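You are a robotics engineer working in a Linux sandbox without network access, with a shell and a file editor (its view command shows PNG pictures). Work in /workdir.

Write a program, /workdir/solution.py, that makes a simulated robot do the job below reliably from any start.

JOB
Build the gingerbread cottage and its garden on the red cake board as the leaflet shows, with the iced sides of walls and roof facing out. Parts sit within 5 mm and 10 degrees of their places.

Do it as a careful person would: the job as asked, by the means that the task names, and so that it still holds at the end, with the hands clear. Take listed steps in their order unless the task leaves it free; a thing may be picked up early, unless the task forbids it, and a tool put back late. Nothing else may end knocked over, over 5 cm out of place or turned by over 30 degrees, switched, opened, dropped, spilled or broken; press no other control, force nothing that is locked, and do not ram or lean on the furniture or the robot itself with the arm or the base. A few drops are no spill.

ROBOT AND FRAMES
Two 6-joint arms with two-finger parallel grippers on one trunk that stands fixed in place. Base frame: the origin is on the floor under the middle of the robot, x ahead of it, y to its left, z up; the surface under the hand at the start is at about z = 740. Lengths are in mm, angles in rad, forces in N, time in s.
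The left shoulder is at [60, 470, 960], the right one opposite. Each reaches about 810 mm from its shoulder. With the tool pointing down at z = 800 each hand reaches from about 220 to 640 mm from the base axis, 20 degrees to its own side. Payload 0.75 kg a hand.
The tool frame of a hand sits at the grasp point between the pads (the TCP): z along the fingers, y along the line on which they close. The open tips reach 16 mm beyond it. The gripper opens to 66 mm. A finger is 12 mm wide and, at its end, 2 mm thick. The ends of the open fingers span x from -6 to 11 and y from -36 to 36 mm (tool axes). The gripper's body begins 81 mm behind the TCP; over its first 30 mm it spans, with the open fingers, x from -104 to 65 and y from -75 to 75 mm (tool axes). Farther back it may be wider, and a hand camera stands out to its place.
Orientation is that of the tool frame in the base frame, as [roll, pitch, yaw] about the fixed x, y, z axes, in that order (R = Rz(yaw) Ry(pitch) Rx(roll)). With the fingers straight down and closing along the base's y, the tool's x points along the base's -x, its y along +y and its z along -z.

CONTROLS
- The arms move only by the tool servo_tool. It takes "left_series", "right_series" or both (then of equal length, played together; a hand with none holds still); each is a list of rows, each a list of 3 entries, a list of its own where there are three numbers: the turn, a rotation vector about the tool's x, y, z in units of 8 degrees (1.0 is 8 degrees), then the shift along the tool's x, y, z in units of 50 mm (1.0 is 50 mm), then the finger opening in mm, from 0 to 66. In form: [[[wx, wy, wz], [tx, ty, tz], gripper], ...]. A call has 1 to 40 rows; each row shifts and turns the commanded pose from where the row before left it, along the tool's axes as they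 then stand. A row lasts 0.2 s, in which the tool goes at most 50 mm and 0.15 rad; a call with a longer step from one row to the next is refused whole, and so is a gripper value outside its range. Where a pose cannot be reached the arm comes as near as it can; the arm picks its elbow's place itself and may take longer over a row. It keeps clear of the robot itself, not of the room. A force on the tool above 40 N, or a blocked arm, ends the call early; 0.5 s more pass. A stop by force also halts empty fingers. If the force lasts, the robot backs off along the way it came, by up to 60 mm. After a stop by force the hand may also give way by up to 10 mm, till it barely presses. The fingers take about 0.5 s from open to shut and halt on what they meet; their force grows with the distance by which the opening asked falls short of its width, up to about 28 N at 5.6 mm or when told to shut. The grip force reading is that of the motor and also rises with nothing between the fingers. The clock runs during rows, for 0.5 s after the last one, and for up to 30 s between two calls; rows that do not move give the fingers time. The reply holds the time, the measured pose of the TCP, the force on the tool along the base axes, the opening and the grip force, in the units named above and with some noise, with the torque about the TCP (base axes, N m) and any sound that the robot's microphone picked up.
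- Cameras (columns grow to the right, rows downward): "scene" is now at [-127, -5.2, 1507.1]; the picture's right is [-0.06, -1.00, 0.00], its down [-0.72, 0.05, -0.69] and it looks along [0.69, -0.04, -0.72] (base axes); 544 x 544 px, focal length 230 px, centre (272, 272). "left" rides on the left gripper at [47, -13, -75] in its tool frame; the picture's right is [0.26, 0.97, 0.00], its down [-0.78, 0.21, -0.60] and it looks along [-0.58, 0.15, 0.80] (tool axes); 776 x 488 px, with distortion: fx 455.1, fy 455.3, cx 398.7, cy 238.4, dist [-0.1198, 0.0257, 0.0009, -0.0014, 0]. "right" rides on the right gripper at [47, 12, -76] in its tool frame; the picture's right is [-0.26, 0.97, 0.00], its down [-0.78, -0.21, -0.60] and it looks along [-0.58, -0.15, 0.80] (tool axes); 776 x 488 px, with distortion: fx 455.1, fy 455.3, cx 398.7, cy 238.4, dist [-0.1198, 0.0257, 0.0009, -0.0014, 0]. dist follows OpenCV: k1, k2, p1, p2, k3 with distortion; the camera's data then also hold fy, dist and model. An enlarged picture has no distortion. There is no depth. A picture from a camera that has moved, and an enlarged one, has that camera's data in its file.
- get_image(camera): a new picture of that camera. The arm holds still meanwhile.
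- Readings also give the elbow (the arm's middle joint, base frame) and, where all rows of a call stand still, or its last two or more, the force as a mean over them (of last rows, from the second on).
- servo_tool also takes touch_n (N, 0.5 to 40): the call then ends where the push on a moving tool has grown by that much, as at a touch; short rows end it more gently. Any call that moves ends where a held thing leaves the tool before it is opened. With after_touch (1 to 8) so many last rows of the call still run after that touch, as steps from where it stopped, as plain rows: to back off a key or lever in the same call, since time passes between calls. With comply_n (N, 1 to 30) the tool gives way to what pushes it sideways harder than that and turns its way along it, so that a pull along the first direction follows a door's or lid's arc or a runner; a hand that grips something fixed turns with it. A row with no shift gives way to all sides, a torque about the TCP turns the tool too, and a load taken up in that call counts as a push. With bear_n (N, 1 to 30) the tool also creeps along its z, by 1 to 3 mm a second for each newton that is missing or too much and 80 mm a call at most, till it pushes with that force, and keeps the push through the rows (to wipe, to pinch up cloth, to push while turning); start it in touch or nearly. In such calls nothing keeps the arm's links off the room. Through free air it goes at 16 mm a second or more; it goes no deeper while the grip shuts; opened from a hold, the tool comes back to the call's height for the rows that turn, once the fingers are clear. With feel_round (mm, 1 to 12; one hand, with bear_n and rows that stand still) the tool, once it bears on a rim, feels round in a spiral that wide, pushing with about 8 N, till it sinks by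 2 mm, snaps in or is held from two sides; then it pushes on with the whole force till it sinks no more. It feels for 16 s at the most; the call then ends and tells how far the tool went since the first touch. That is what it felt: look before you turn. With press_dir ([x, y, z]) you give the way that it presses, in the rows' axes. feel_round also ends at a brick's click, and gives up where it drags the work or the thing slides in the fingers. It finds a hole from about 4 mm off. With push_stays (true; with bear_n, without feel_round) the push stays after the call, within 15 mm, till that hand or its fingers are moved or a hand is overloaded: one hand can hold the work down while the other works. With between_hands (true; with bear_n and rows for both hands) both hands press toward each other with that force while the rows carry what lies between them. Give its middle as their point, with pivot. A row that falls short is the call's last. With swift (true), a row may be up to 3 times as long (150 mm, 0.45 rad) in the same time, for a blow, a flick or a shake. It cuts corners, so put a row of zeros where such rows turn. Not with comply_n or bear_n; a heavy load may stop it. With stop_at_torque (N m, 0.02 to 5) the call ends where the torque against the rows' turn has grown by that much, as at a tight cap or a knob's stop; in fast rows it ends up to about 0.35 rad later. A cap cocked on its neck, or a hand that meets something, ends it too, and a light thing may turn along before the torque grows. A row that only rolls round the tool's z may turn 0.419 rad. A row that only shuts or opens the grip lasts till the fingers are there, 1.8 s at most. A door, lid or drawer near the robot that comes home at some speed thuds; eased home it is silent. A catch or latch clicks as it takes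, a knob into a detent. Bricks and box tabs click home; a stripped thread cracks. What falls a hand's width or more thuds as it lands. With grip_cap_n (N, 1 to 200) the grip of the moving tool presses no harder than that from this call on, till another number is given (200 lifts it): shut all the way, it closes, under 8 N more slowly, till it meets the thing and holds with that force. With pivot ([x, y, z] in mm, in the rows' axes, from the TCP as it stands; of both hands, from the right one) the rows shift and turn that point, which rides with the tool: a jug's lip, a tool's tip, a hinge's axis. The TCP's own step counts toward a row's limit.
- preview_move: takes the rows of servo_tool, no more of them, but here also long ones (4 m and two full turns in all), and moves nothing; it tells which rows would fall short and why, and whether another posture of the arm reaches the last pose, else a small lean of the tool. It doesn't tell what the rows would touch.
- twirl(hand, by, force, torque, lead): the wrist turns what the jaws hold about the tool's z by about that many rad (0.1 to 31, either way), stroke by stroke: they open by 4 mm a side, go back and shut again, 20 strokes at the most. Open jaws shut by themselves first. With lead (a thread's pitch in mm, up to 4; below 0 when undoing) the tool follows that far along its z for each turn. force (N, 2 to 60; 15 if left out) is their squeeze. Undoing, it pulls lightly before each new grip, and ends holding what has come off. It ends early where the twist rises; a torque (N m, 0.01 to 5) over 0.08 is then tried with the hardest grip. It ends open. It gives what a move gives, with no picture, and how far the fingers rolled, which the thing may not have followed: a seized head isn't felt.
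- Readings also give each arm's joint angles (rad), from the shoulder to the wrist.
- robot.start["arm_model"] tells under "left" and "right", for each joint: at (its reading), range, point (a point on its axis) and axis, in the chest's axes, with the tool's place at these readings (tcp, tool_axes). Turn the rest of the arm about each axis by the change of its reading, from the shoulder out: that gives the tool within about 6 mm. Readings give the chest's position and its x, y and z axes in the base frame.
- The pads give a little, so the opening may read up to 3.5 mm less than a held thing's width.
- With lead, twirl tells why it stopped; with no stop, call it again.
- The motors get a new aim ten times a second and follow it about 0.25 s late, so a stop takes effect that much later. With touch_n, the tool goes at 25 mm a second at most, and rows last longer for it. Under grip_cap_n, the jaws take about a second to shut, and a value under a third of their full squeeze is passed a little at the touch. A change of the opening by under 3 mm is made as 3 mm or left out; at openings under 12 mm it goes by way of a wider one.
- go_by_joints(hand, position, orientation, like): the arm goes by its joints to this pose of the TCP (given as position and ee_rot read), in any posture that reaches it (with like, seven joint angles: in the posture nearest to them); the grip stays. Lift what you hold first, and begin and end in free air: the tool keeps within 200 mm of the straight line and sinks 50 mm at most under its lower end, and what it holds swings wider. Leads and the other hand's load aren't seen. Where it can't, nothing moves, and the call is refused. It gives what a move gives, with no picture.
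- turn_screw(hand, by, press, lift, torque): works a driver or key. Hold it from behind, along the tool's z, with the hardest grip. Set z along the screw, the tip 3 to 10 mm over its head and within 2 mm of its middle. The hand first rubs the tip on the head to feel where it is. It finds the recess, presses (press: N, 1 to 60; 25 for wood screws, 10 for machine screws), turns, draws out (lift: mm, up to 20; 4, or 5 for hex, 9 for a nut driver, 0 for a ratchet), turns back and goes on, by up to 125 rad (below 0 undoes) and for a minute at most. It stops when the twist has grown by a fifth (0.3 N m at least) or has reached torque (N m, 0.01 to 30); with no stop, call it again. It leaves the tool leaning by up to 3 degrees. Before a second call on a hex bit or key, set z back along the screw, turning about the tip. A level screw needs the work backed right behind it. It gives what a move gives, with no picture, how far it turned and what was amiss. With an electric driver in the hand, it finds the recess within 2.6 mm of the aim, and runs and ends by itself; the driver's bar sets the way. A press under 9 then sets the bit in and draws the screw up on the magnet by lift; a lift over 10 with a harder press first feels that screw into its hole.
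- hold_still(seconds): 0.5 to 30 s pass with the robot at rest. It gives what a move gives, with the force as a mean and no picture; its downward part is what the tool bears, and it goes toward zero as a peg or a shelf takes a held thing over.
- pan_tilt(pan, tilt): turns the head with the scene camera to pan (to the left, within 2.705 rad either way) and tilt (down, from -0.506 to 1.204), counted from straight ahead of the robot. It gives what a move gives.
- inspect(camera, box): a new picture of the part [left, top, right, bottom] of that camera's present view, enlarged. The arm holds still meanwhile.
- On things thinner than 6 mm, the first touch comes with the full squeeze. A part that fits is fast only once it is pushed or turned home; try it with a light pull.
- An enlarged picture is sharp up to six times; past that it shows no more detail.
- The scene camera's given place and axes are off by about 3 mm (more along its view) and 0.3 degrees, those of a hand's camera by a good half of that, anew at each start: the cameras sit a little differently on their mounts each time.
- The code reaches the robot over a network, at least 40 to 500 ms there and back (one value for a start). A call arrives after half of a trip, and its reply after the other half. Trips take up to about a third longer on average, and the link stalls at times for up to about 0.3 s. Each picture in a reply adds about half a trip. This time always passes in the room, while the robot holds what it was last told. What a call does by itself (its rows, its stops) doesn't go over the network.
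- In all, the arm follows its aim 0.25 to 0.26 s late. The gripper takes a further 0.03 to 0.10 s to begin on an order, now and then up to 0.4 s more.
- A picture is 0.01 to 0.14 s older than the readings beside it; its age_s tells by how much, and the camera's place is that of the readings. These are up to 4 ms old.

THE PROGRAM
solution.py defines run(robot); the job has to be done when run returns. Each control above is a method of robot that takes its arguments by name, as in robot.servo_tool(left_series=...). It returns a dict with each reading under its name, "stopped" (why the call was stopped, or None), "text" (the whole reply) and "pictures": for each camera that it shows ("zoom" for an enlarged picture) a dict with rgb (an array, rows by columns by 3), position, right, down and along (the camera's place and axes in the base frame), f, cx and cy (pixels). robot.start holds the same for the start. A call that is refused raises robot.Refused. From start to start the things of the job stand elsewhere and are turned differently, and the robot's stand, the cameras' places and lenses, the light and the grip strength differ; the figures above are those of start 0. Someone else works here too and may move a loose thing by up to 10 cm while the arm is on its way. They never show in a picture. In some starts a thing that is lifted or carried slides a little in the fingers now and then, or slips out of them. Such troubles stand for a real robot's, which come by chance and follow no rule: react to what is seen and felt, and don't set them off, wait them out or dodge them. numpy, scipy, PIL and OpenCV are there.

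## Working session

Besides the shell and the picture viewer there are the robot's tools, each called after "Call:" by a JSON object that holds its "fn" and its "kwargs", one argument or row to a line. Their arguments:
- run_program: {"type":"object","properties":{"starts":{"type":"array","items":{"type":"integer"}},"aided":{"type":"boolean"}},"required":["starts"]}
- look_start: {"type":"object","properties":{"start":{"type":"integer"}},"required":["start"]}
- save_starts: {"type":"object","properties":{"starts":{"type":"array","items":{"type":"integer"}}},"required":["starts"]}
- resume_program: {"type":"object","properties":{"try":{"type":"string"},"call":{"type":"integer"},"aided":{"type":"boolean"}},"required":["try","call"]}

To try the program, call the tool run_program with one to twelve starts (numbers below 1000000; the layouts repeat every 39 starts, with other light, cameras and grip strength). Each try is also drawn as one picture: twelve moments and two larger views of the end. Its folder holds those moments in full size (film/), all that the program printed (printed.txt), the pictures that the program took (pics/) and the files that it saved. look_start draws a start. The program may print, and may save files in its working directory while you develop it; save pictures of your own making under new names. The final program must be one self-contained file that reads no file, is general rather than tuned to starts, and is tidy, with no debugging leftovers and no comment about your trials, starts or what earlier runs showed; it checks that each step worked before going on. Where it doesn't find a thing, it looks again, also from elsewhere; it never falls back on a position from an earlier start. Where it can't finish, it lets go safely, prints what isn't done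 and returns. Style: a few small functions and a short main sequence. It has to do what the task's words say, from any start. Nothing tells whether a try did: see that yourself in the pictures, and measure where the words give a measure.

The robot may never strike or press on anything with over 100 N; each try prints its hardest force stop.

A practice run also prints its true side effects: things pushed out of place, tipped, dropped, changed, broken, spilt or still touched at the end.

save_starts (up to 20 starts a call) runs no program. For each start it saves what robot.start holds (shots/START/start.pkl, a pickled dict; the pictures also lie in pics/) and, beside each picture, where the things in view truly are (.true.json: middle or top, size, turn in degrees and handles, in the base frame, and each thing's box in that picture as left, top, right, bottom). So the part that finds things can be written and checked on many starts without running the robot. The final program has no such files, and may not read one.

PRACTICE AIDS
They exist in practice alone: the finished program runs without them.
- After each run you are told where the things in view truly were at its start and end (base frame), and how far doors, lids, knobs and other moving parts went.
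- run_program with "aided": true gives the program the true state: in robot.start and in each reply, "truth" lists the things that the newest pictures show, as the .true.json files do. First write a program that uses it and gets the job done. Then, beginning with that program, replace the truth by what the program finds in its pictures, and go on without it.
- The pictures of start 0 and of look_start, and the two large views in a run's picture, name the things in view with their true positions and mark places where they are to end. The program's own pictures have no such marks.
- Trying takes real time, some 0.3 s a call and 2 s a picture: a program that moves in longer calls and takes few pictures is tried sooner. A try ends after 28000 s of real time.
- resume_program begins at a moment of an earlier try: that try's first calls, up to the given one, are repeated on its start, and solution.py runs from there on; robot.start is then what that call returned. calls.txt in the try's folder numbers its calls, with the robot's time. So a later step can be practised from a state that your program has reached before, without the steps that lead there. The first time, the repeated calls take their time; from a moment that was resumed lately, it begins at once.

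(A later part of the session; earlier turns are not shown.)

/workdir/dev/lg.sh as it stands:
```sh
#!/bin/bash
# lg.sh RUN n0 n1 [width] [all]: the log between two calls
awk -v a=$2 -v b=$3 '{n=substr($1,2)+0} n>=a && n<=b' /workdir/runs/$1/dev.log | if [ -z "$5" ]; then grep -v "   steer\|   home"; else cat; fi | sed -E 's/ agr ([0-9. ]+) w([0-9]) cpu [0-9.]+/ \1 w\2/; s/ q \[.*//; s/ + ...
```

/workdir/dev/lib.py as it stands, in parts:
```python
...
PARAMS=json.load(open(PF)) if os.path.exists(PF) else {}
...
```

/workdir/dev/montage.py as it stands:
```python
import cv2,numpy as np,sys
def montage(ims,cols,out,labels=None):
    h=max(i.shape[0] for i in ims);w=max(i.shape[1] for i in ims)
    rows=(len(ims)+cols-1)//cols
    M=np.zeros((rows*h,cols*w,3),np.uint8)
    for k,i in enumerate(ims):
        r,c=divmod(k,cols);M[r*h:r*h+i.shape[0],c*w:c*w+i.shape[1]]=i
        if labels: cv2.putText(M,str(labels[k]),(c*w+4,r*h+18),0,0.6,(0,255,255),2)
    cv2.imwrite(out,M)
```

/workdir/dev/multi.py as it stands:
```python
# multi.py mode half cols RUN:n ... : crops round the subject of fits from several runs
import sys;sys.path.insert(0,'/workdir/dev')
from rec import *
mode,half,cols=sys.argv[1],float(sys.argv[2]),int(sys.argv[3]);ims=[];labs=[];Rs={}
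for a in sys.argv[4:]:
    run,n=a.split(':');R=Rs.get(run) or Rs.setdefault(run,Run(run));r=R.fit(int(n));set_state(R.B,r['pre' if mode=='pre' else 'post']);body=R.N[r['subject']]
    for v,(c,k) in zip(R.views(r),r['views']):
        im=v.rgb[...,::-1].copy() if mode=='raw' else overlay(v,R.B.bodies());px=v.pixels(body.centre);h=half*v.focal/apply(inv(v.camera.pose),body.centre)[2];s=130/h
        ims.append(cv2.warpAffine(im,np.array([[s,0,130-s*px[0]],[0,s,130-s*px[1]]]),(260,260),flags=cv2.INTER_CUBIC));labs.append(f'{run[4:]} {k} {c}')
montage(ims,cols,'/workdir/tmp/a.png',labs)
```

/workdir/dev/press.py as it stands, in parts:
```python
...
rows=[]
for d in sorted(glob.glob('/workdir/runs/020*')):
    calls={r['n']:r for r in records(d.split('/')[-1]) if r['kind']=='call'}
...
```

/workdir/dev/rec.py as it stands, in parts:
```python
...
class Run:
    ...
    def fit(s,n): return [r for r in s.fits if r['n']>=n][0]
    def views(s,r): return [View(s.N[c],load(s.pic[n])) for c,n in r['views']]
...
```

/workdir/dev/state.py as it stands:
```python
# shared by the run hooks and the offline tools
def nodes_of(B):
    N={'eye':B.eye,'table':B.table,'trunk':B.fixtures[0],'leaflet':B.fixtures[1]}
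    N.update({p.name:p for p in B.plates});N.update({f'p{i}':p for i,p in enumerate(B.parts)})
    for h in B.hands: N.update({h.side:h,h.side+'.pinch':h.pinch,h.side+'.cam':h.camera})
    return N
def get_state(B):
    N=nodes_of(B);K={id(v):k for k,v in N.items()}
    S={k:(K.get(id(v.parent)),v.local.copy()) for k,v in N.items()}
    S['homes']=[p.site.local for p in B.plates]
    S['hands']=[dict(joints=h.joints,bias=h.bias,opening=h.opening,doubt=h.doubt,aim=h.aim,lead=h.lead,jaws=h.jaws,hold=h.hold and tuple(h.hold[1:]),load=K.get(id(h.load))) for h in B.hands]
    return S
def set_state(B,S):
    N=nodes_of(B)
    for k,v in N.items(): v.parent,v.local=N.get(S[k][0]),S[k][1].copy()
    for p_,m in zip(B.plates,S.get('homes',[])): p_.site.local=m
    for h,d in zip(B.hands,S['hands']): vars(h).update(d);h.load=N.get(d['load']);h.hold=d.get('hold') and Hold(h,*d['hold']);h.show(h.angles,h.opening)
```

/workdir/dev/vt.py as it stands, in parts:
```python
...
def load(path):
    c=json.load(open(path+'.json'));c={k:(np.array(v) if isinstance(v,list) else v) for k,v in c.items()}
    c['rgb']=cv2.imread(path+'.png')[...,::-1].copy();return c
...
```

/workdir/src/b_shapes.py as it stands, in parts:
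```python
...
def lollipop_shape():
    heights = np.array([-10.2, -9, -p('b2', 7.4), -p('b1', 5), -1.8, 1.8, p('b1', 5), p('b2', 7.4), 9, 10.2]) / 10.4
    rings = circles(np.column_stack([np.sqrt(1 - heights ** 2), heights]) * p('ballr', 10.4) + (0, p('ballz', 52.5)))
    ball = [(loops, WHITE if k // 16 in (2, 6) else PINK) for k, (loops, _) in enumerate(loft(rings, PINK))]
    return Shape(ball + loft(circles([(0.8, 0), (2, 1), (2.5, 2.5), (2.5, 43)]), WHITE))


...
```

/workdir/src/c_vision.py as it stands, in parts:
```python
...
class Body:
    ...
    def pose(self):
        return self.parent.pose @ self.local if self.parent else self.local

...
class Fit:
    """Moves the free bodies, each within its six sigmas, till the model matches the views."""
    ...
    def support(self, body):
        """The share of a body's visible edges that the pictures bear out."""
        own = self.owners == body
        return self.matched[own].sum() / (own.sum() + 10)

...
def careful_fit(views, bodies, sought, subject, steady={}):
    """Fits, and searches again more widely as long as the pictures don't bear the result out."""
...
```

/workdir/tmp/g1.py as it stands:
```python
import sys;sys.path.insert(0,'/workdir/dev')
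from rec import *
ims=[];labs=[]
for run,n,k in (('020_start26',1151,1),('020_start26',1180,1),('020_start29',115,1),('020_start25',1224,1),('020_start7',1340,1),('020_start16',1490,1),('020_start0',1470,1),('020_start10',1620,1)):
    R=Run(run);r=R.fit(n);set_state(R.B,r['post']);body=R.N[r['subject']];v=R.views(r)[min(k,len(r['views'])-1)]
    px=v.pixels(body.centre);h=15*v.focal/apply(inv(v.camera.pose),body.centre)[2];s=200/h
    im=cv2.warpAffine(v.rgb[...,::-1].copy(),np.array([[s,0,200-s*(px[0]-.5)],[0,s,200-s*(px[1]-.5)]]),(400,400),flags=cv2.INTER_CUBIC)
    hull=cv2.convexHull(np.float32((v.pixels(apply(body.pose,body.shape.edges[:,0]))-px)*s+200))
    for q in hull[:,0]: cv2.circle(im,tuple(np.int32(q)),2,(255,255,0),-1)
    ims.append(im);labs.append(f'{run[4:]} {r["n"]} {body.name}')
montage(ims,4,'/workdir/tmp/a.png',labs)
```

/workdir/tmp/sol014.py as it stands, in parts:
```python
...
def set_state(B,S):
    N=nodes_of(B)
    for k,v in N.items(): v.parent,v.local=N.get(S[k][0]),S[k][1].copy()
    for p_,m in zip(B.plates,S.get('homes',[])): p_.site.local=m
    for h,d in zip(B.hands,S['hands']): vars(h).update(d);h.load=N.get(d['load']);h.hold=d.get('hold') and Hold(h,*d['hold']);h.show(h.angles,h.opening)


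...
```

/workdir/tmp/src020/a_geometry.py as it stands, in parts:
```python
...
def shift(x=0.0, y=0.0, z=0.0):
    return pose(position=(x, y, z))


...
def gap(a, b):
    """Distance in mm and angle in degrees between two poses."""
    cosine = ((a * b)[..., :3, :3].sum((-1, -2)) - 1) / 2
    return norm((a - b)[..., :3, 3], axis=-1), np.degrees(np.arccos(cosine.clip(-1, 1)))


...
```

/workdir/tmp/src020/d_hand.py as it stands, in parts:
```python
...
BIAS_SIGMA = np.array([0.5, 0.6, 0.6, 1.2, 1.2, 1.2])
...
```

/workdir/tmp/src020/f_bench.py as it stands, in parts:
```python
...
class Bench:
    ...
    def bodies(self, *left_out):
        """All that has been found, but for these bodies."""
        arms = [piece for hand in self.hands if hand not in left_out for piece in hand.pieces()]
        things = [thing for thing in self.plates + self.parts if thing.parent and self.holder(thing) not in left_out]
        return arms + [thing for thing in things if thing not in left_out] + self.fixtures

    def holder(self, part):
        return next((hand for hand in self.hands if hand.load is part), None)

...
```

```bash
cd /workdir && dev/lg.sh 020_start3 1059 1125 170; python dev/multi.py post 45 6 020_start3:1066 020_start3:1072 020_start3:1085 020_start3:1100 020_start34:252 020_start34:265
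```

```text
1059 fit lollipop sup 0.84 0.94 0.73 w1 moved [-0.2 0.1 0.1 -2.2 0.6 0.2] right [0.2 -0.1 0.8 -0.1 -0.2 0. ] right.pinch [-0.3 -0.2 0.7 -1.9 0.5 1.1] est-true [-2.2 -3.3 
1059 plan lollipop right cost 0.0 pad [-0.3 0. 53.2] w 21 cpu 0.1
1059 ease_in lollipop right site
1060 travel right to [387.8 -178.1 858.1] z [6. -4. -7.] left [0.1 -0.5 -1. -0.3 0.2 -0.2]
1061 travel left to [465.3 -41.4 1006. ] z [2. -9. -5.] left [3.6 2.5 -1. 0.6 -0.2 -0.2]
1064 fit lollipop sup 0.73 0.90 0.77 0.88 w1 moved [-3. 5.9 3.6 -2. 1.1 -0. ] left [-0.7 -0.4 0.5 -0.2 -0.1 0.1] right [-2.4 7. 3.2 1.2 -1.4 -1.2] right.pinch [0.3 0.3 -0
1069 fit lollipop sup 0.71 0.85 0.77 0.88 w1 moved [-0.4 -0.1 -0.2 -0.4 1.6 -0.1] left [-0.2 -0. 0.1 0. -0.1 0. ] right [0.4 0.1 -0.4 0.1 -0.1 -0. ] right.pinch [-0. 0.1 
1069 misfit h 13.5 max 13.5 aside 1.5
1076 fit lollipop sup 0.70 0.86 0.75 0.88 w1 moved [-0.3 -0.7 0.1 -2. 0.5 -0.6] left [-0.1 0. -0. 0. -0. 0. ] right [-0.1 0.3 0. -0.1 -0. 0.1] right.pinch [0.1 0.2 0.1 -1
1076 misfit h 6.7 max 6.8 aside 2.5
1081 fit lollipop sup 0.71 0.85 0.75 0.87 w1 moved [-0.2 -0.9 0. -1.8 0.4 -0.3] left [-0. 0. 0.1 -0. 0. 0. ] right [-0.1 -0.1 0. -0. 0. -0. ] right.pinch [0.1 0.1 0. -1.2
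1081 misfit h 6.6 max 6.6 aside 1.5
1087 fit lollipop sup 0.71 0.85 0.75 0.87 w1 moved [0.6 -1. 0.2 -2.4 -0.4 2.3] left [0.2 0.2 -0.2 -0. 0. 0. ] right [0.3 0.1 0.2 -0. -0.1 -0. ] right.pinch [0.1 0.1 0.2 0
1087 misfit h 6.1 max 6.2 aside 2.8
1093 fit lollipop sup 0.72 0.85 0.75 0.86 w1 moved [-1.3 -0.9 -0.7 -0.8 1.6 2.4] left [-0.2 -0. 0.1 0. 0. -0. ] right [-0.7 -0.5 -0.7 0.2 0.2 -0.3] right.pinch [0. 0.1 0.
1093 misfit h 4.9 max 5.0 aside 2.3
1098 fit lollipop sup 0.69 0.82 0.75 0.85 w1 moved [1.2 -0. 1.1 -1.1 -1.6 2.1] left [-0.1 -0.2 0.1 0. -0. -0.1] right [0.5 0.4 0.9 -0.1 -0.2 0.2] right.pinch [0.2 -0. -0.
1098 misfit h 7.0 max 7.0 aside 2.3
1104 fit lollipop sup 0.72 0.81 0.74 0.86 w1 moved [0.3 -0.2 -0.9 -0.5 -0.3 3. ] left [0.1 0. -0.1 -0. 0. 0. ] right [0. -0. -0.6 0.1 0. -0. ] right.pinch [-0.1 -0. 0.3 1
1104 misfit h 4.8 max 4.8 aside 0.5
1104 misfit h 4.8 max 4.8 aside 0.5
1108 fit lollipop sup 0.73 0.84 0.73 0.87 w1 moved [-0.1 1.1 0.1 2.4 0.4 2.5] left [0.1 0.2 0. -0. 0. 0. ] right [0.2 -0. -0.1 -0. -0. 0.1] right.pinch [-0. -0.1 -0.4 2.4
1108 misfit h 9.7 max 9.7 aside 2.2
1108 misfit h 9.7 max 9.7 aside 2.2
1112 fit lollipop sup 0.85 0.81 0.75 0.84 w1 moved [0.1 0.3 -0.4 0.5 -0.4 3.4] left [-0.1 -0. 0.1 0. 0. 0. ] right [-0.2 0.1 -0.3 0. -0. -0.1] right.pinch [-0. -0.1 0.2 2
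1112 misfit h 0.3 max 0.3 aside 2.4
1112 let_go right
1117 fit lollipop sup 0.24 0.80 0.70 0.80 w1 moved [1.5 0.7 -2.2 -2.5 1.8 1.7] left [0.3 0.1 0. 0. -0.1 -0. ] right [-0.4 0.9 1.4 0. 0.1 -0. ] est-true [-29. -1.3 22.6] t
1117 SETBACK ease_in the lollipop is not where it was thought to be
1117 SETBACK the lollipop is not where it was thought to be
1118 fit lollipop sup 0.00 0.79 w1 moved [-0.4 -0.2 0. -0. -0. -0. ] est-true [-29.3 -1.5 22.6] tilt 81
1119 travel left to [300. 470. 1010.] z [-0. -0. -10.] left [-1.9 -7.8 -1.4 -1.6 0.1 -0.5]
1120 travel right to [300. -470. 1010.] z [-0. -0. -10.] left [1.9 2.9 3.8 0.4 -1.1 0.8]
1121 fit board sup 0.95 0.89 w1 moved [-0. 0.1 0. -0. 0. 0. ] 
1121 plate board at [443.9 -90.3] off home [-38.1 -2.1 -0. -0. 0.1 -0.6]
1122 fit rack sup 0.92 0.93 w1 moved [-0.5 0.7 0. 0. -0. 0.3] 
1122 plate rack at [440.6 199.1] off home [-31.6 2.2 0.1 0.1 0.3 0.4]
1123 fit tray sup 0.91 0.89 w1 moved [-0.4 -0.3 0. -0. 0. -0.1] 
1123 plate tray at [478. -374.] off home [-0.2 0.1 0.1 -0. -0. 0. ]
1124 fit lollipop sup 0.38 0.83 w1 moved [-2.5 -8.7 -0.1 7.1 -0.5 0. ] est-true [-31.8 -10.1 22.6] tilt 81
1124 ===== 12 lollipop 114s [-0.2 -6.3 -2. 5.1 1.1 -9.5]
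1125 fit fence sup 0.95 0.90 w1 moved [-0.2 -0.2 0. -0.1 0.1 -0. ] est-true [-2. -4. 0.6] tilt 0
1125 plan fence right cost 1.2 pad [0.5 -0. 24.3] w 6 cpu 4.8
1125 pick_up fence
```

View /workdir/tmp/a.png

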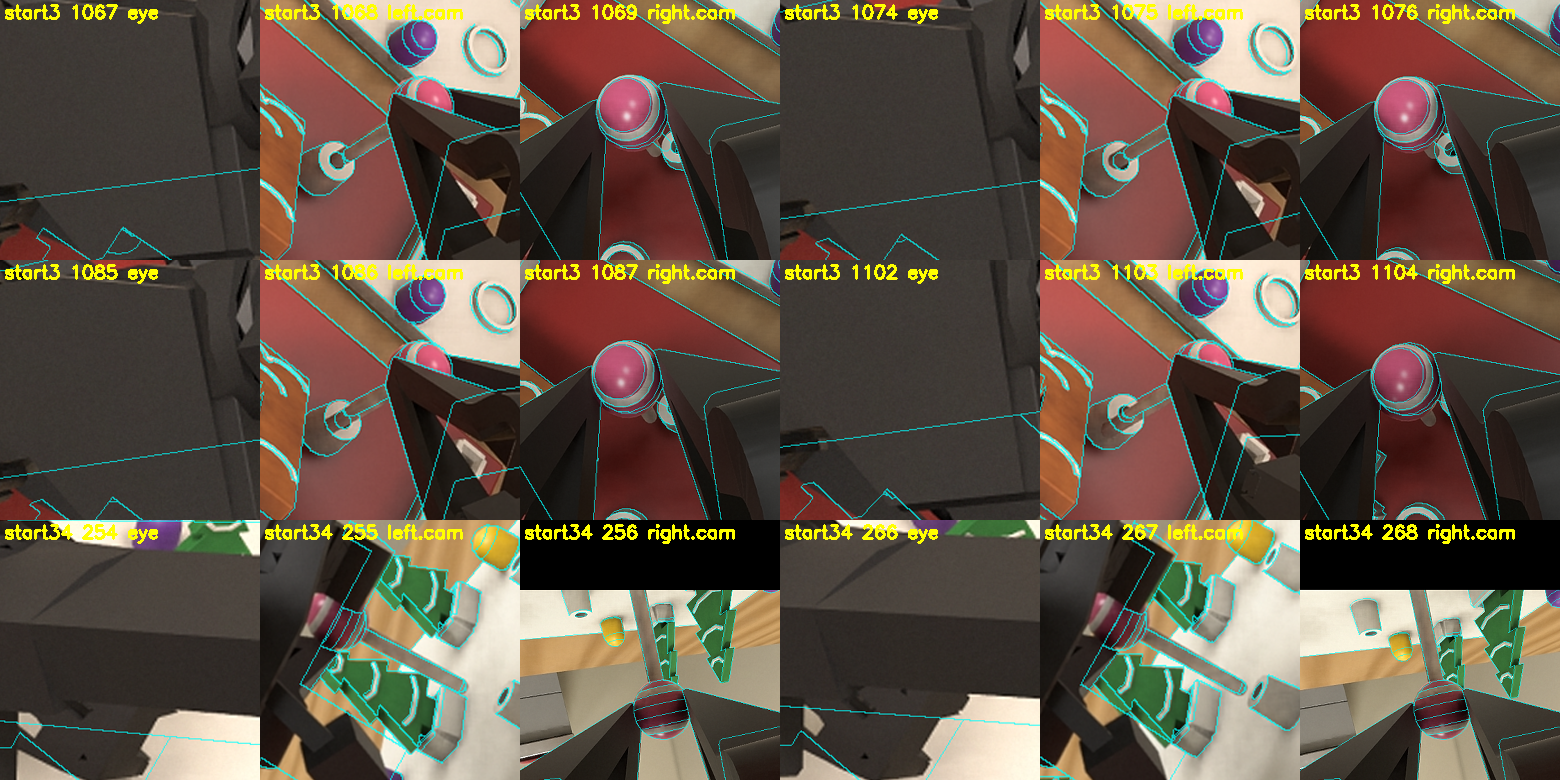

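```bash
cd /workdir && cat > dev/g4.py <<'E'
# tunes the lollipop's ball on recorded looks
import sys;sys.path.insert(0,'/workdir/dev')
from g1 import *
import lib
cases=[]
for run,ns in (('020_start0',(975,1045)),('020_start10',(865,940)),('020_start16',(1040,1090)),('020_start25',(980,1055)),('020_start26',(905,975)),('020_start5',(990,1110)),('020_start34',(1360,1430))):
    R=Run(run)
    for n in ns: r=R.fit(n);cases.append((R,r,R.views(r)))
def score(**k):
    lib.PARAMS.update(k);shape=lollipop_shape();tot=[];tl=[]
    for R,r,V in cases:
        set_state(R.B,r['post']);part=R.N[r['subject']];part.shape=shape;h=R.B.holder(part)
        f=Fit(V,R.B.bodies(),{part:(1,1,1,.5,.5,.5)},{h:0.2*BIAS_SIGMA for h in R.B.hands},rough=());tot.append(f.matches[f.owners==part].mean())
    return np.mean(tot)
for k in ({},dict(b1=4.5),dict(b1=5.5),dict(b1=5,b2=7),dict(b2=7.8),dict(b2=7.4,ballr=10.2),dict(ballr=10.6),dict(ballr=10.4,ballz=52),dict(ballz=53)):
    print(k,'%.4f'%score(**k),flush=True)
E
timeout 570 python dev/g4.py; python dev/multi.py raw 16 6 020_start0:1045 020_start10:940 020_start16:1090 020_start25:1055; cp tmp/a.png tmp/b.png;  python dev/multi.py post 16 6 020_start0:1045 020_start10:940 020_start16:1090 020_start25:1055; python -c "
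import cv2,numpy as np
cv2.imwrite('tmp/a.png',np.vstack([cv2.imread('tmp/b.png'),cv2.imread('tmp/a.png')]))"
```

```text
{} 0.6584
{'b1': 4.5} 0.6469
{'b1': 5.5} 0.6544
{'b1': 5, 'b2': 7} 0.6470
{'b2': 7.8} 0.6494
{'b2': 7.4, 'ballr': 10.2} 0.6372
{'ballr': 10.6} 0.6766
{'ballr': 10.4, 'ballz': 52} 0.6564
{'ballz': 53} 0.6584
```

View /workdir/tmp/a.png

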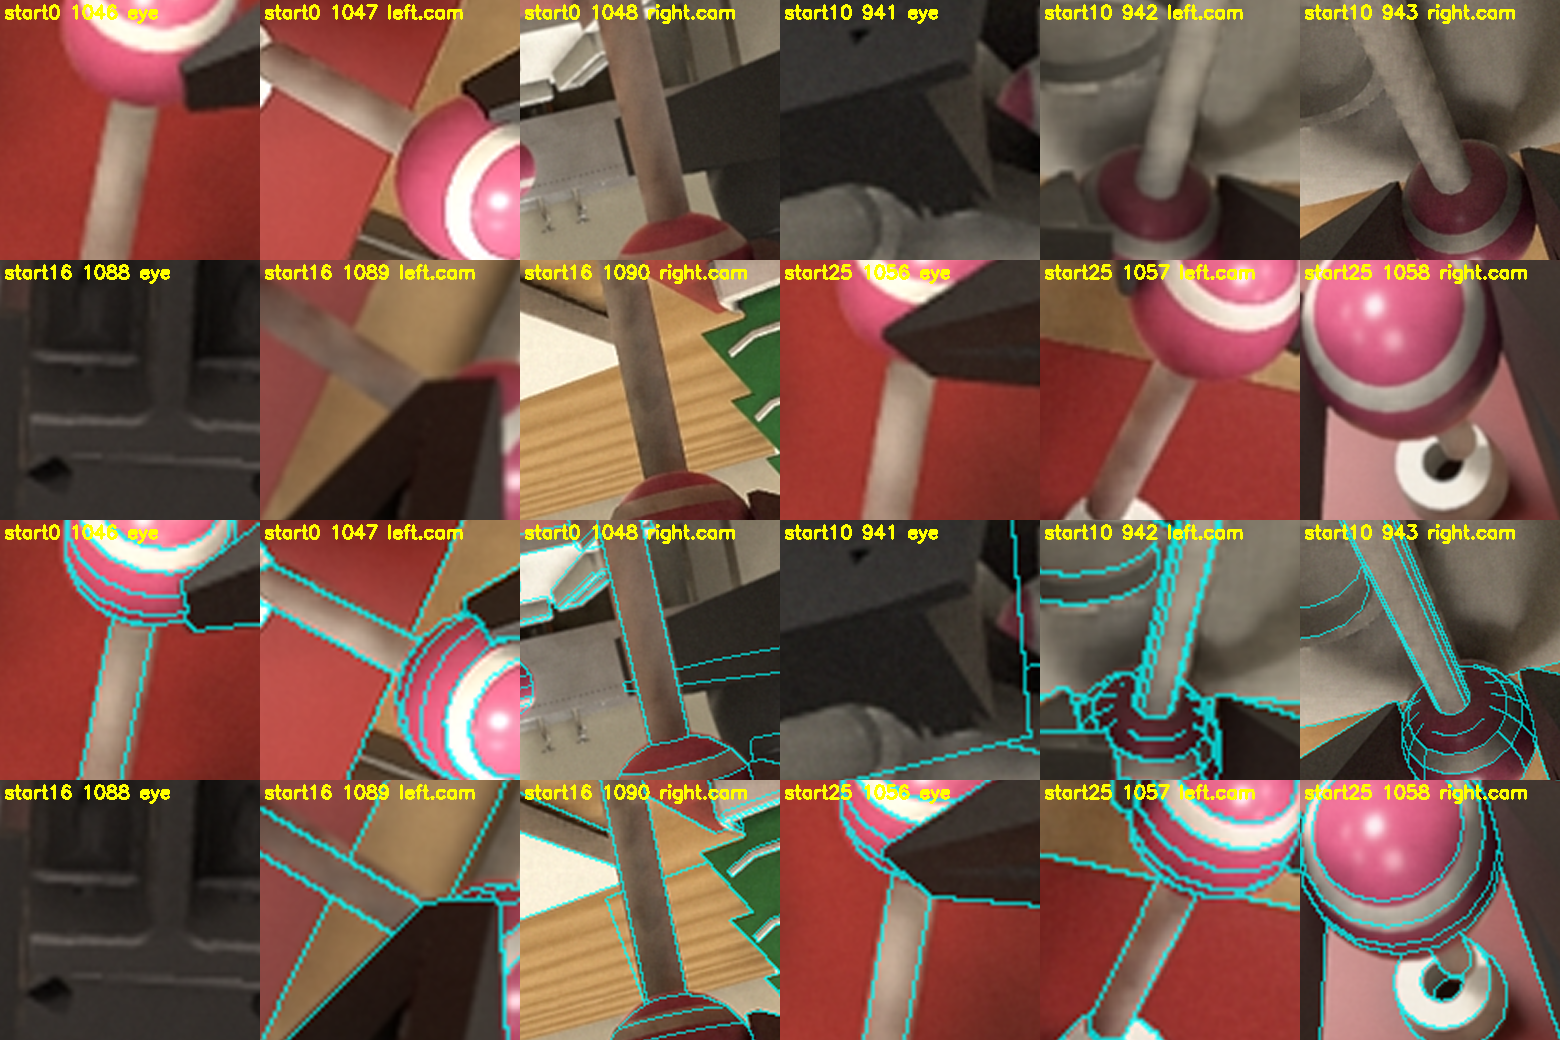

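```bash
cd /workdir && sed -i "s/^for k in (.*/for k in (dict(ballr=10.7),dict(ballr=10.9),dict(ballr=11.1),dict(ballr=10.8,b1=4.8),dict(b1=5.2),dict(b1=5,b2=7.2),dict(b2=7.6),dict(b2=7.4,ballz=52.2),dict(ballz=52.8)):/" dev/g4.py && timeout 570 python dev/g4.py
```

```text
{'ballr': 10.7} 0.6839
{'ballr': 10.9} 0.6841
{'ballr': 11.1} 0.6745
{'ballr': 10.8, 'b1': 4.8} 0.6816
{'b1': 5.2} 0.6871
{'b1': 5, 'b2': 7.2} 0.6806
{'b2': 7.6} 0.6837
{'b2': 7.4, 'ballz': 52.2} 0.6889
{'ballz': 52.8} 0.6863
```

```bash
cd /workdir && python - <<'E'
import json
p=json.load(open('dev/params.json'));p.update(ballr=10.8,b1=5.1);json.dump(p,open('dev/params.json','w'))
E
cat > dev/f1.py <<'E'
# head-only looks at resting parts, refitted with the present code
import sys;sys.path.insert(0,'/workdir/dev')
from rec import *
for d in sorted(glob.glob('/workdir/runs/020*')):
    run=d.split('/')[-1]
    if run.split('start')[1] not in sys.argv[1:]: continue
    R=Run(run);B=R.B
    for r in R.fits:
        if r.get('what') or not (r['subject'] or '').startswith('p') or len(r['views'])>1: continue
        set_state(B,r['pre']);part=R.N[r['subject']];V=R.views(r);m=shift(*part.shape.middle);a=part.pose@m
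        f=careful_fit(V,B.bodies(),{part:(1.5,1.5,.3,2,2,2)},part,{R.N[k]:v for k,v in r['steady'].items()})
        own=(f.owners==part).sum();g=gap(a,part.pose@m);tr=min(r['truth'],key=lambda t:norm(np.array(t['centre'])-part.centre))
        print(run[4:],r['n'],part.name.replace(' ','_'),'was %.2f now %.2f n %d moved %.1f %.1f'%(r['support'],f.support(part),own,*g),'tilt %.0f'%np.degrees(np.arccos(part.pose[2,2].clip(-1,1))),'true',tr['tilt'],part.centre-tr['centre'],flush=True)
E
(timeout 570 python dev/f1.py 0 10 16 21 24 25 > tmp/o1.txt &  timeout 570 python dev/f1.py 26 29 3 34 5 7 > tmp/o2.txt; wait); cat tmp/o1.txt tmp/o2.txt > tmp/o.txt; wc -l tmp/o.txt; awk '$7<0.6 || $11>3 || $12>6' tmp/o.txt
```

```text
924 tmp/o.txt
start0 331 door_gable was 0.90 now 0.89 n 388 moved 5.9 7.9 tilt 8 true 8 [2.1 0.9 0.7]
start0 389 window_gable was 0.93 now 0.93 n 439 moved 5.4 7.9 tilt 8 true 8 [3.9 1.8 0.6]
start0 578 roof_panel was 0.80 now 0.83 n 569 moved 6.6 10.2 tilt 11 true 11 [1.5 0.4 2. ]
start0 654 roof_panel was 0.88 now 0.93 n 508 moved 6.2 10.5 tilt 11 true 11 [2.5 1.6 0.7]
start0 881 tree was 0.00 now 0.00 n 0 moved 0.8 0.1 tilt 0 true 0 [2.6 1.  0.3]
start0 941 lollipop was 0.34 now 0.34 n 25 moved 1.6 0.6 tilt 0 true 0 [2.3 2.7 0.9]
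start0 1115 fence was 0.00 now 0.00 n 0 moved 0.4 0.1 tilt 0 true 0 [2.1 0.9 0.3]
start0 1172 purple_gumdrop was 0.00 now 0.00 n 0 moved 0.3 0.0 tilt 1 true 0 [-38.  -21.9   0.8]
start0 1178 purple_gumdrop was 0.00 now 0.00 n 106 moved 0.4 0.1 tilt 1 true 0 [-38.5 -21.8   0.8]
start0 1316 purple_gumdrop was 0.00 now 0.00 n 0 moved 0.2 0.1 tilt 2 true 0 [2.7 1.4 1.1]
start0 1534 yellow_gumdrop was 0.00 now 0.00 n 0 moved 0.4 0.1 tilt 1 true 4 [  21.4 -266.4  -20. ]
start0 1593 lollipop was 0.92 now 0.94 n 270 moved 3.2 2.3 tilt 3 true 4 [3.6 1.4 0.6]
start10 194 side_wall was 0.60 now 0.59 n 48 moved 0.6 0.9 tilt 2 true 0 [7.7 4.8 0.3]
start10 225 door_gable was 0.89 now 0.87 n 373 moved 6.8 7.9 tilt 8 true 8 [3.8 4.1 0.6]
start10 291 window_gable was 0.94 now 0.95 n 432 moved 6.3 8.0 tilt 8 true 8 [4.4 5.2 0.9]
start10 432 door was 0.00 now 0.00 n 0 moved 0.1 0.1 tilt 5 true 0 [5.4 3.4 0.5]
start10 438 door was 0.53 now 0.50 n 102 moved 0.4 1.0 tilt 5 true 0 [5.2 3.8 0.4]
start10 560 chimney was 0.00 now 0.00 n 0 moved 0.5 0.2 tilt 2 true 1 [1.8 4.1 0.3]
start10 1024 fence was 0.00 now 0.00 n 0 moved 0.8 0.0 tilt 0 true 0 [7.3 4.8 0.3]
start10 1212 purple_gumdrop was 0.00 now 0.00 n 0 moved 0.8 0.0 tilt 3 true 0 [ 7.8  4.4 -0.1]
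start10 1299 purple_gumdrop was 0.00 now 0.00 n 0 moved 0.1 0.0 tilt 2 true 0 [  40.1 -193.7  -25.3]
start10 1594 yellow_gumdrop was 0.00 now 0.00 n 0 moved 0.1 0.0 tilt 3 true 0 [-34.3   5.1  -0.1]
start10 1657 tree was 0.92 now 0.90 n 290 moved 4.6 8.7 tilt 8 true 10 [ 7.   5.8 -0.3]
start16 111 side_wall was 0.00 now 0.00 n 0 moved 0.2 0.0 tilt 1 true 0 [-4.1  0.8 -0.9]
start16 590 door was 0.55 now 0.54 n 66 moved 0.3 1.2 tilt 1 true 0 [-5.1  1.   0.2]
start16 687 chimney was 0.00 now 0.00 n 0 moved 0.3 0.1 tilt 3 true 0 [-3.3  1.6 -1.1]
start16 1111 lollipop was 0.00 now 0.00 n 0 moved 0.1 0.0 tilt 1 true 0 [-5.9  1.5  0.7]
start16 1390 purple_gumdrop was 0.19 now 0.55 n 12 moved 4.2 0.9 tilt 6 true 0 [-20.9 -59.9 -16.4]
start16 1396 purple_gumdrop was 0.64 now 0.54 n 99 moved 1.0 2.0 tilt 7 true 0 [-43.7  50.   -6.5]
start16 1593 door was 0.52 now 0.56 n 96 moved 0.3 0.7 tilt 1 true 0 [-5.3  1.6  0.3]
start21 22 chimney was 0.53 now 0.51 n 192 moved 25.0 16.0 tilt 15 true 0 [-6.2 -0.7 -1.2]
start21 165 side_wall was 0.53 now 0.53 n 45 moved 1.3 1.8 tilt 2 true 0 [-0.9  2.8 -0.3]
start21 358 door was 0.00 now 0.00 n 0 moved 0.0 0.0 tilt 2 true 0 [-3.7  1.5  0.9]
start21 364 door was 0.55 now 0.54 n 106 moved 0.9 1.2 tilt 2 true 0 [-4.3  2.3  0.9]
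start21 456 chimney was 0.00 now 0.00 n 0 moved 0.9 0.3 tilt 20 true 0 [ 2.3  1.8 -7.3]
start21 462 chimney was 0.45 now 0.43 n 218 moved 0.6 0.8 tilt 20 true 0 [ 2.4  1.4 -7.2]
start21 473 chimney was 0.00 now 0.00 n 0 moved 0.4 0.0 tilt 23 true 2 [ -7.1   1.2 -12.7]
start21 478 chimney was 0.44 now 0.44 n 198 moved 15.2 2.2 tilt 22 true 2 [  8.4   4.4 -11.9]
start21 503 chimney was 0.36 now 0.22 n 53 moved 3.5 0.6 tilt 8 true 2 [-3.   5.2 -1.2]
start21 517 chimney was 0.45 now 0.44 n 223 moved 2.1 1.6 tilt 6 true 2 [-6.4  0.9  3.1]
start21 523 chimney was 0.47 now 0.46 n 222 moved 0.2 0.3 tilt 6 true 2 [-6.3  1.2  2.7]
start21 527 chimney was 0.45 now 0.44 n 219 moved 0.3 0.4 tilt 6 true 2 [-6.5  0.9  2.8]
start21 531 chimney was 0.46 now 0.45 n 220 moved 0.2 0.2 tilt 6 true 2 [-6.1  1.2  2.5]
start21 535 chimney was 0.45 now 0.45 n 222 moved 0.1 0.2 tilt 6 true 2 [-5.9  1.3  2.4]
start21 539 chimney was 0.46 now 0.46 n 218 moved 0.2 0.4 tilt 6 true 2 [-5.8  1.4  2.2]
start21 543 chimney was 0.44 now 0.45 n 219 moved 0.3 0.1 tilt 6 true 2 [-6.1  1.3  2.1]
start21 547 chimney was 0.42 now 0.44 n 223 moved 0.0 0.1 tilt 6 true 2 [-6.2  1.3  2.3]
start21 551 chimney was 0.46 now 0.44 n 222 moved 0.1 0.3 tilt 6 true 2 [-6.1  1.3  2.5]
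start21 555 chimney was 0.48 now 0.45 n 225 moved 0.2 0.3 tilt 6 true 2 [-5.9  1.2  2.2]
start21 559 chimney was 0.45 now 0.43 n 220 moved 0.0 0.3 tilt 6 true 2 [-6.   1.4  2.3]
start21 563 chimney was 0.43 now 0.44 n 223 moved 0.2 0.2 tilt 6 true 2 [-6.3  1.1  2.6]
start21 582 chimney was 0.43 now 0.47 n 206 moved 7.0 7.3 tilt 18 true 7 [-1.5  4.5 -8.6]
start21 601 chimney was 0.45 now 0.47 n 183 moved 0.8 1.0 tilt 16 true 5 [-6.1  0.4 -1.8]
start21 750 chimney was 0.46 now 0.46 n 197 moved 0.7 3.2 tilt 6 true 5 [-0.7  0.4 -5.1]
start21 775 chimney was 0.57 now 0.54 n 18 moved 7.4 3.7 tilt 7 true 5 [-2.2 -0.8 -6. ]
start21 798 chimney was 0.00 now 0.00 n 0 moved 0.1 0.0 tilt 11 true 50 [ -3.5 -27.6  56.8]
start21 803 chimney was 0.28 now 0.18 n 181 moved 1.1 3.5 tilt 9 true 50 [ -4.3 -26.7  56.7]
start24 181 side_wall was 0.00 now 0.00 n 0 moved 0.1 0.0 tilt 3 true 0 [-5.9  5.1 -0.8]
start24 494 door was 0.00 now 0.00 n 0 moved 0.2 0.0 tilt 0 true 0 [-6.2  5.1  0. ]
start24 635 chimney was 0.00 now 0.00 n 0 moved 0.7 0.3 tilt 3 true 0 [-7.4  3.9 -1.3]
start24 754 chimney was 0.00 now 0.00 n 0 moved 0.7 0.0 tilt 1 true 0 [-6.4  3.  -1.1]
start24 832 tree was 0.00 now 0.00 n 0 moved 0.2 0.2 tilt 0 true 0 [-7.9  4.   0.2]
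start24 1312 lollipop was 0.53 now 0.52 n 55 moved 0.7 0.7 tilt 1 true 0 [-7.6  4.1  0.5]
start24 1490 purple_gumdrop was 0.00 now 0.00 n 0 moved 0.4 0.1 tilt 2 true 0 [ -23.5 -218.   -25. ]
start24 1547 purple_gumdrop was 0.00 now 0.00 n 0 moved 0.1 0.0 tilt 2 true 0 [-44.7  -4.4 -10.1]
start24 1652 yellow_gumdrop was 0.00 now 0.00 n 0 moved 0.1 0.1 tilt 3 true 0 [  36.6 -179.2  -24.9]
start25 141 side_wall was 0.00 now 0.00 n 0 moved 0.3 0.1 tilt 2 true 0 [ 2.1 -4.2 -0.7]
start25 493 door was 0.60 now 0.55 n 96 moved 0.6 1.9 tilt 0 true 0 [ 2.2 -3.4  0.2]
start25 590 chimney was 0.00 now 0.00 n 0 moved 0.8 0.4 tilt 4 true 0 [-0.4 -2.9  0.4]
start25 778 tree was 0.00 now 0.00 n 0 moved 0.2 0.0 tilt 0 true 0 [ 0.1 -4.2  0.2]
start25 991 lollipop was 0.00 now 0.00 n 0 moved 0.8 0.1 tilt 81 true 0 [-70.6  36.4  -9.5]
start25 997 lollipop was 0.10 now 0.09 n 274 moved 0.6 0.1 tilt 81 true 0 [-71.1  36.9  -9.7]
start25 1007 lollipop was 0.00 now 0.00 n 0 moved 0.6 0.1 tilt 76 true 81 [-0.2 -4.   0.4]
start25 1073 fence was 0.00 now 0.00 n 0 moved 0.4 0.0 tilt 0 true 0 [-0.1 -3.7  0.8]
start25 1168 purple_gumdrop was 0.00 now 0.00 n 0 moved 0.0 0.0 tilt 91 true 92 [ 0.8 -3.5 -0. ]
start25 1277 purple_gumdrop was 0.00 now 0.00 n 0 moved 0.1 0.0 tilt 3 true 27 [ 3.  -4.1  0.4]
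start25 1351 purple_gumdrop was 0.00 now 0.00 n 0 moved 0.3 0.0 tilt 5 true 0 [-34.8 -14.1 -10.7]
start25 1466 yellow_gumdrop was 0.00 now 0.00 n 0 moved 0.6 0.1 tilt 2 true 9 [  44.1 -239.2  -24.6]
start25 1516 door was 0.55 now 0.54 n 114 moved 0.3 1.6 tilt 1 true 0 [ 2.5 -3.3 -0. ]
start25 1518 tree was 0.92 now 0.90 n 294 moved 7.0 9.9 tilt 10 true 11 [ 3.1 -3.8 -1.4]
start26 195 side_wall was 0.00 now 0.00 n 0 moved 0.2 0.0 tilt 1 true 0 [-1.6  2.  -0.2]
start26 285 window_gable was 0.94 now 0.94 n 425 moved 7.0 7.8 tilt 8 true 8 [-1.7  2.3 -0.1]
start26 480 door was 0.00 now 0.00 n 0 moved 0.2 0.0 tilt 1 true 0 [-1.5  1.8  0.7]
start26 486 door was 0.47 now 0.54 n 113 moved 0.6 0.7 tilt 0 true 0 [-2.1  2.   0.6]
start26 487 roof_panel was 0.78 now 0.81 n 551 moved 7.1 10.3 tilt 11 true 10 [-2.1  1.1  1.4]
start26 607 chimney was 0.00 now 0.00 n 0 moved 1.2 0.4 tilt 3 true 0 [-3.4  3.4  0.4]
start26 1161 purple_gumdrop was 0.00 now 0.00 n 0 moved 0.5 0.0 tilt 92 true 92 [-1.6  0.9 -3.1]
start26 1184 purple_gumdrop was 0.38 now 0.57 n 13 moved 3.1 0.7 tilt 90 true 92 [ 1.9  0.8 -3.3]
start26 1262 purple_gumdrop was 0.00 now 0.00 n 0 moved 0.2 0.0 tilt 3 true 27 [-0.7  1.4  1.7]
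start26 1443 yellow_gumdrop was 0.00 now 0.00 n 0 moved 0.0 0.0 tilt 5 true 0 [   0.8 -203.7  -25.1]
start26 1493 door was 0.53 now 0.58 n 115 moved 0.5 0.7 tilt 1 true 0 [-1.3  1.9  0.4]
start26 1495 tree was 0.91 now 0.91 n 279 moved 6.0 10.6 tilt 10 true 12 [-1.4  1.5 -1. ]
start29 118 purple_gumdrop was 0.00 now 0.00 n 0 moved 0.2 0.1 tilt 91 true 92 [ 5.5 -3.2 -2.6]
start29 277 side_wall was 0.00 now 0.00 n 0 moved 0.0 0.0 tilt 2 true 0 [ 6.8 -2.3  0.6]
start29 283 side_wall was 0.59 now 0.54 n 314 moved 1.9 0.8 tilt 1 true 0 [ 5.6 -4.   0.6]
start29 381 door_gable was 0.87 now 0.88 n 368 moved 6.4 8.0 tilt 9 true 8 [ 6.4 -4.2  0.8]
start29 441 window_gable was 0.96 now 0.96 n 390 moved 5.5 7.9 tilt 9 true 8 [ 7.2 -4.8  1.1]
start29 603 door was 0.33 now 0.33 n 5 moved 0.3 0.0 tilt 2 true 0 [ 5.9 -3.8  0.4]
start29 604 roof_panel was 0.12 now 0.14 n 150 moved 7.7 11.7 tilt 11 true 11 [19.6 -7.5  2.3]
start29 610 roof_panel was 0.88 now 0.82 n 525 moved 15.8 18.5 tilt 11 true 11 [ 5.9 -4.2  1.6]
start29 661 roof_panel was 0.78 now 0.79 n 317 moved 8.0 8.9 tilt 10 true 11 [ 5.4 -4.2  0.5]
start29 709 chimney was 0.00 now 0.00 n 0 moved 1.0 0.2 tilt 3 true 0 [ 4.9 -2.8  0.5]
start29 1056 lollipop was 0.00 now 0.00 n 0 moved 0.4 0.1 tilt 2 true 0 [ 5.9 -3.7 -0.4]
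start29 1401 purple_gumdrop was 0.00 now 0.00 n 0 moved 0.4 0.1 tilt 2 true 0 [106.3  70.3   0.9]
start29 1540 purple_gumdrop was 0.58 now 0.54 n 137 moved 1.2 0.8 tilt 103 true 0 [15.5 65.6 -4.3]
start29 1601 purple_gumdrop was 0.46 now 0.44 n 106 moved 4.3 0.7 tilt 113 true 0 [21.2 65.5 -6.9]
start29 1659 purple_gumdrop was 0.41 now 0.55 n 122 moved 3.8 1.6 tilt 98 true 0 [28.4 55.4 -1.5]
start29 1931 purple_gumdrop was 0.58 now 0.63 n 53 moved 1.5 11.7 tilt 13 true 0 [-30.4  44.5  -7.9]
start29 2152 yellow_gumdrop was 0.17 now 0.00 n 0 moved 0.3 0.2 tilt 1 true 0 [-34.3  57.4  -0. ]
start3 22 chimney was 0.23 now 0.21 n 206 moved 2.3 1.0 tilt 1 true 0 [72.2 -5.6 -2.6]
start3 26 chimney was 0.10 now 0.14 n 177 moved 2.2 2.3 tilt 3 true 0 [71.7 -5.2 -2.4]
start3 143 side_wall was 0.00 now 0.00 n 0 moved 0.4 0.1 tilt 1 true 0 [-3.2 -3.1 -0.2]
start3 559 door was 0.00 now 0.00 n 0 moved 0.0 0.1 tilt 2 true 0 [-2.3 -4.6 -0. ]
start3 952 lollipop was 0.42 now 0.38 n 45 moved 2.6 1.4 tilt 80 true 81 [-4.  -5.   0.4]
start3 1118 lollipop was 0.00 now 0.00 n 0 moved 0.4 0.1 tilt 2 true 81 [-29.3  -1.5  22.8]
start3 1124 lollipop was 0.38 now 0.33 n 275 moved 5.0 16.8 tilt 15 true 81 [-31.2  -6.   23. ]
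start3 1217 purple_gumdrop was 0.00 now 0.00 n 0 moved 0.5 0.1 tilt 3 true 0 [-2.7 -3.2  0.1]
start3 1229 purple_gumdrop was 0.13 now 0.00 n 114 moved 0.3 0.1 tilt 3 true 0 [ 7.9 47.9  0.2]
start3 1234 purple_gumdrop was 0.17 now 0.00 n 107 moved 0.1 0.0 tilt 10 true 0 [ 8.7 65.7 -2.5]
start34 96 lollipop was 0.00 now 0.00 n 0 moved 0.0 0.0 tilt 96 true 96 [-19.8   4.1   2.1]
start34 101 lollipop was 0.78 now 0.76 n 278 moved 12.3 5.9 tilt 90 true 96 [-7.6  6.3  2.6]
start34 139 lollipop was 0.00 now 0.00 n 0 moved 0.0 0.0 tilt 91 true 95 [-34.3   2.6  11.3]
start34 144 lollipop was 0.79 now 0.77 n 305 moved 19.0 3.5 tilt 92 true 95 [-16.2   8.2  12. ]
start34 167 lollipop was 0.27 now 0.27 n 20 moved 1.7 1.4 tilt 98 true 98 [-16.   14.1   2.8]
start34 172 lollipop was 0.70 now 0.71 n 296 moved 12.1 22.6 tilt 94 true 98 [-7.   6.   2.6]
start34 191 lollipop was 0.00 now 0.00 n 0 moved 0.0 0.0 tilt 96 true 100 [-19.4  15.8   1.1]
start34 196 lollipop was 0.33 now 0.37 n 254 moved 19.2 22.5 tilt 97 true 100 [-11.2  -1.6   1.7]
start34 217 lollipop was 0.00 now 0.00 n 0 moved 0.0 0.0 tilt 98 true 98 [-25.2   9.2   2.2]
start34 222 lollipop was 0.77 now 0.75 n 260 moved 17.9 9.6 tilt 95 true 98 [-7.7  5.3  3. ]
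start34 282 lollipop was 0.00 now 0.00 n 0 moved 0.3 0.0 tilt 2 true 6 [-5.4  5.4  1.8]
start34 388 purple_gumdrop was 0.00 now 0.00 n 0 moved 0.1 0.0 tilt 2 true 0 [-4.   3.4 -1.6]
start34 505 side_wall was 0.00 now 0.00 n 0 moved 0.1 0.0 tilt 2 true 0 [-2.3  6.6 -0.7]
start34 511 side_wall was 0.56 now 0.50 n 303 moved 0.3 0.4 tilt 2 true 0 [-2.7  6.  -0.7]
start34 920 door was 0.00 now 0.00 n 0 moved 0.0 0.0 tilt 1 true 0 [-3.   3.6  0.3]
start34 1379 lollipop was 0.00 now 0.00 n 0 moved 0.0 0.0 tilt 95 true 100 [-4.9  3.8  0.1]
start34 1490 fence was 0.00 now 0.00 n 0 moved 0.5 0.1 tilt 0 true 0 [-4.5  4.   0.4]
start34 1544 fence was 0.00 now 0.00 n 0 moved 0.4 0.1 tilt 0 true 0 [-4.2  4.1  0.5]
start34 1719 purple_gumdrop was 0.00 now 0.00 n 0 moved 0.2 0.0 tilt 7 true 0 [-3.2  4.2  0.8]
start34 1881 yellow_gumdrop was 0.00 now 0.00 n 0 moved 0.4 0.1 tilt 2 true 0 [ -67.  -257.3  -24.9]
start34 1938 tree was 0.90 now 0.91 n 285 moved 5.5 9.6 tilt 9 true 11 [-2.   3.9 -1. ]
start5 165 side_wall was 0.00 now 0.00 n 0 moved 0.1 0.0 tilt 0 true 0 [-6.8 -5.3  0.2]
start5 277 door_gable was 0.88 now 0.89 n 368 moved 6.2 7.9 tilt 8 true 8 [-6.2 -4.9 -0.6]
start5 361 window_gable was 0.96 now 0.96 n 411 moved 6.5 7.9 tilt 8 true 8 [-5.5 -5.1 -0.7]
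start5 514 door was 0.00 now 0.00 n 0 moved 0.0 0.1 tilt 1 true 0 [-5.9 -5.5  1.4]
start5 521 roof_panel was 0.83 now 0.83 n 558 moved 7.3 9.9 tilt 10 true 11 [-6.3 -5.   1.4]
start5 649 chimney was 0.00 now 0.00 n 0 moved 1.3 0.1 tilt 3 true 1 [-7.6 -3.4  0.5]
start5 800 tree was 0.00 now 0.00 n 0 moved 0.3 0.1 tilt 0 true 0 [-8.  -5.6 -0.1]
start5 1131 fence was 0.00 now 0.00 n 0 moved 0.7 0.0 tilt 0 true 0 [-8.2 -5.   1. ]
start5 1187 fence was 0.00 now 0.00 n 0 moved 0.2 0.0 tilt 0 true 0 [-8.  -4.9  0.8]
start5 1240 purple_gumdrop was 0.00 now 0.00 n 0 moved 0.4 0.0 tilt 3 true 0 [91.2 72.1  1. ]
start5 1289 purple_gumdrop was 0.00 now 0.00 n 0 moved 0.3 0.0 tilt 1 true 0 [  69.5 -122.1  -25.1]
start5 1414 purple_gumdrop was 0.40 now 0.44 n 102 moved 0.7 0.4 tilt 92 true 0 [-9.4 -2.5  3.8]
start5 1438 purple_gumdrop was 0.37 now 0.37 n 93 moved 4.4 1.7 tilt 115 true 0 [-11.6  -7.2  -1.6]
start5 1485 purple_gumdrop was 0.43 now 0.47 n 112 moved 0.5 1.3 tilt 89 true 0 [-8.5 -4.   2.4]
start5 1652 purple_gumdrop was 0.43 now 0.51 n 110 moved 0.4 15.7 tilt 76 true 0 [-8.3 -3.5  1.8]
start5 1868 yellow_gumdrop was 0.00 now 0.00 n 106 moved 0.2 0.1 tilt 1 true 0 [-7.8 -5.9  1.4]
start7 242 side_wall was 0.00 now 0.00 n 0 moved 0.0 0.0 tilt 1 true 0 [ 0.8 -1.1 -0.8]
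start7 347 side_wall was 0.44 now 0.57 n 32 moved 0.7 0.6 tilt 1 true 0 [ 1.3 -2.9 -0.9]
start7 375 door_gable was 0.89 now 0.88 n 353 moved 6.3 7.7 tilt 8 true 8 [-0.7 -1.4 -0.2]
start7 432 window_gable was 0.95 now 0.95 n 386 moved 6.5 7.6 tilt 8 true 8 [-0.9 -1.6  0.1]
start7 566 door was 0.00 now 0.00 n 0 moved 0.0 0.0 tilt 2 true 0 [ 0.1 -2.7  1.7]
start7 573 roof_panel was 0.79 now 0.77 n 534 moved 6.9 10.3 tilt 11 true 10 [-1.4 -2.3  1.7]
start7 695 chimney was 0.00 now 0.00 n 0 moved 1.3 0.2 tilt 3 true 0 [-3.1 -1.2  0.7]
start7 1458 purple_gumdrop was 0.00 now 0.00 n 0 moved 0.3 0.0 tilt 8 true 0 [-38.3 -14.  -10.4]
start7 1586 yellow_gumdrop was 0.00 now 0.00 n 0 moved 0.2 0.0 tilt 2 true 0 [  21.8 -274.6  -25.2]
```

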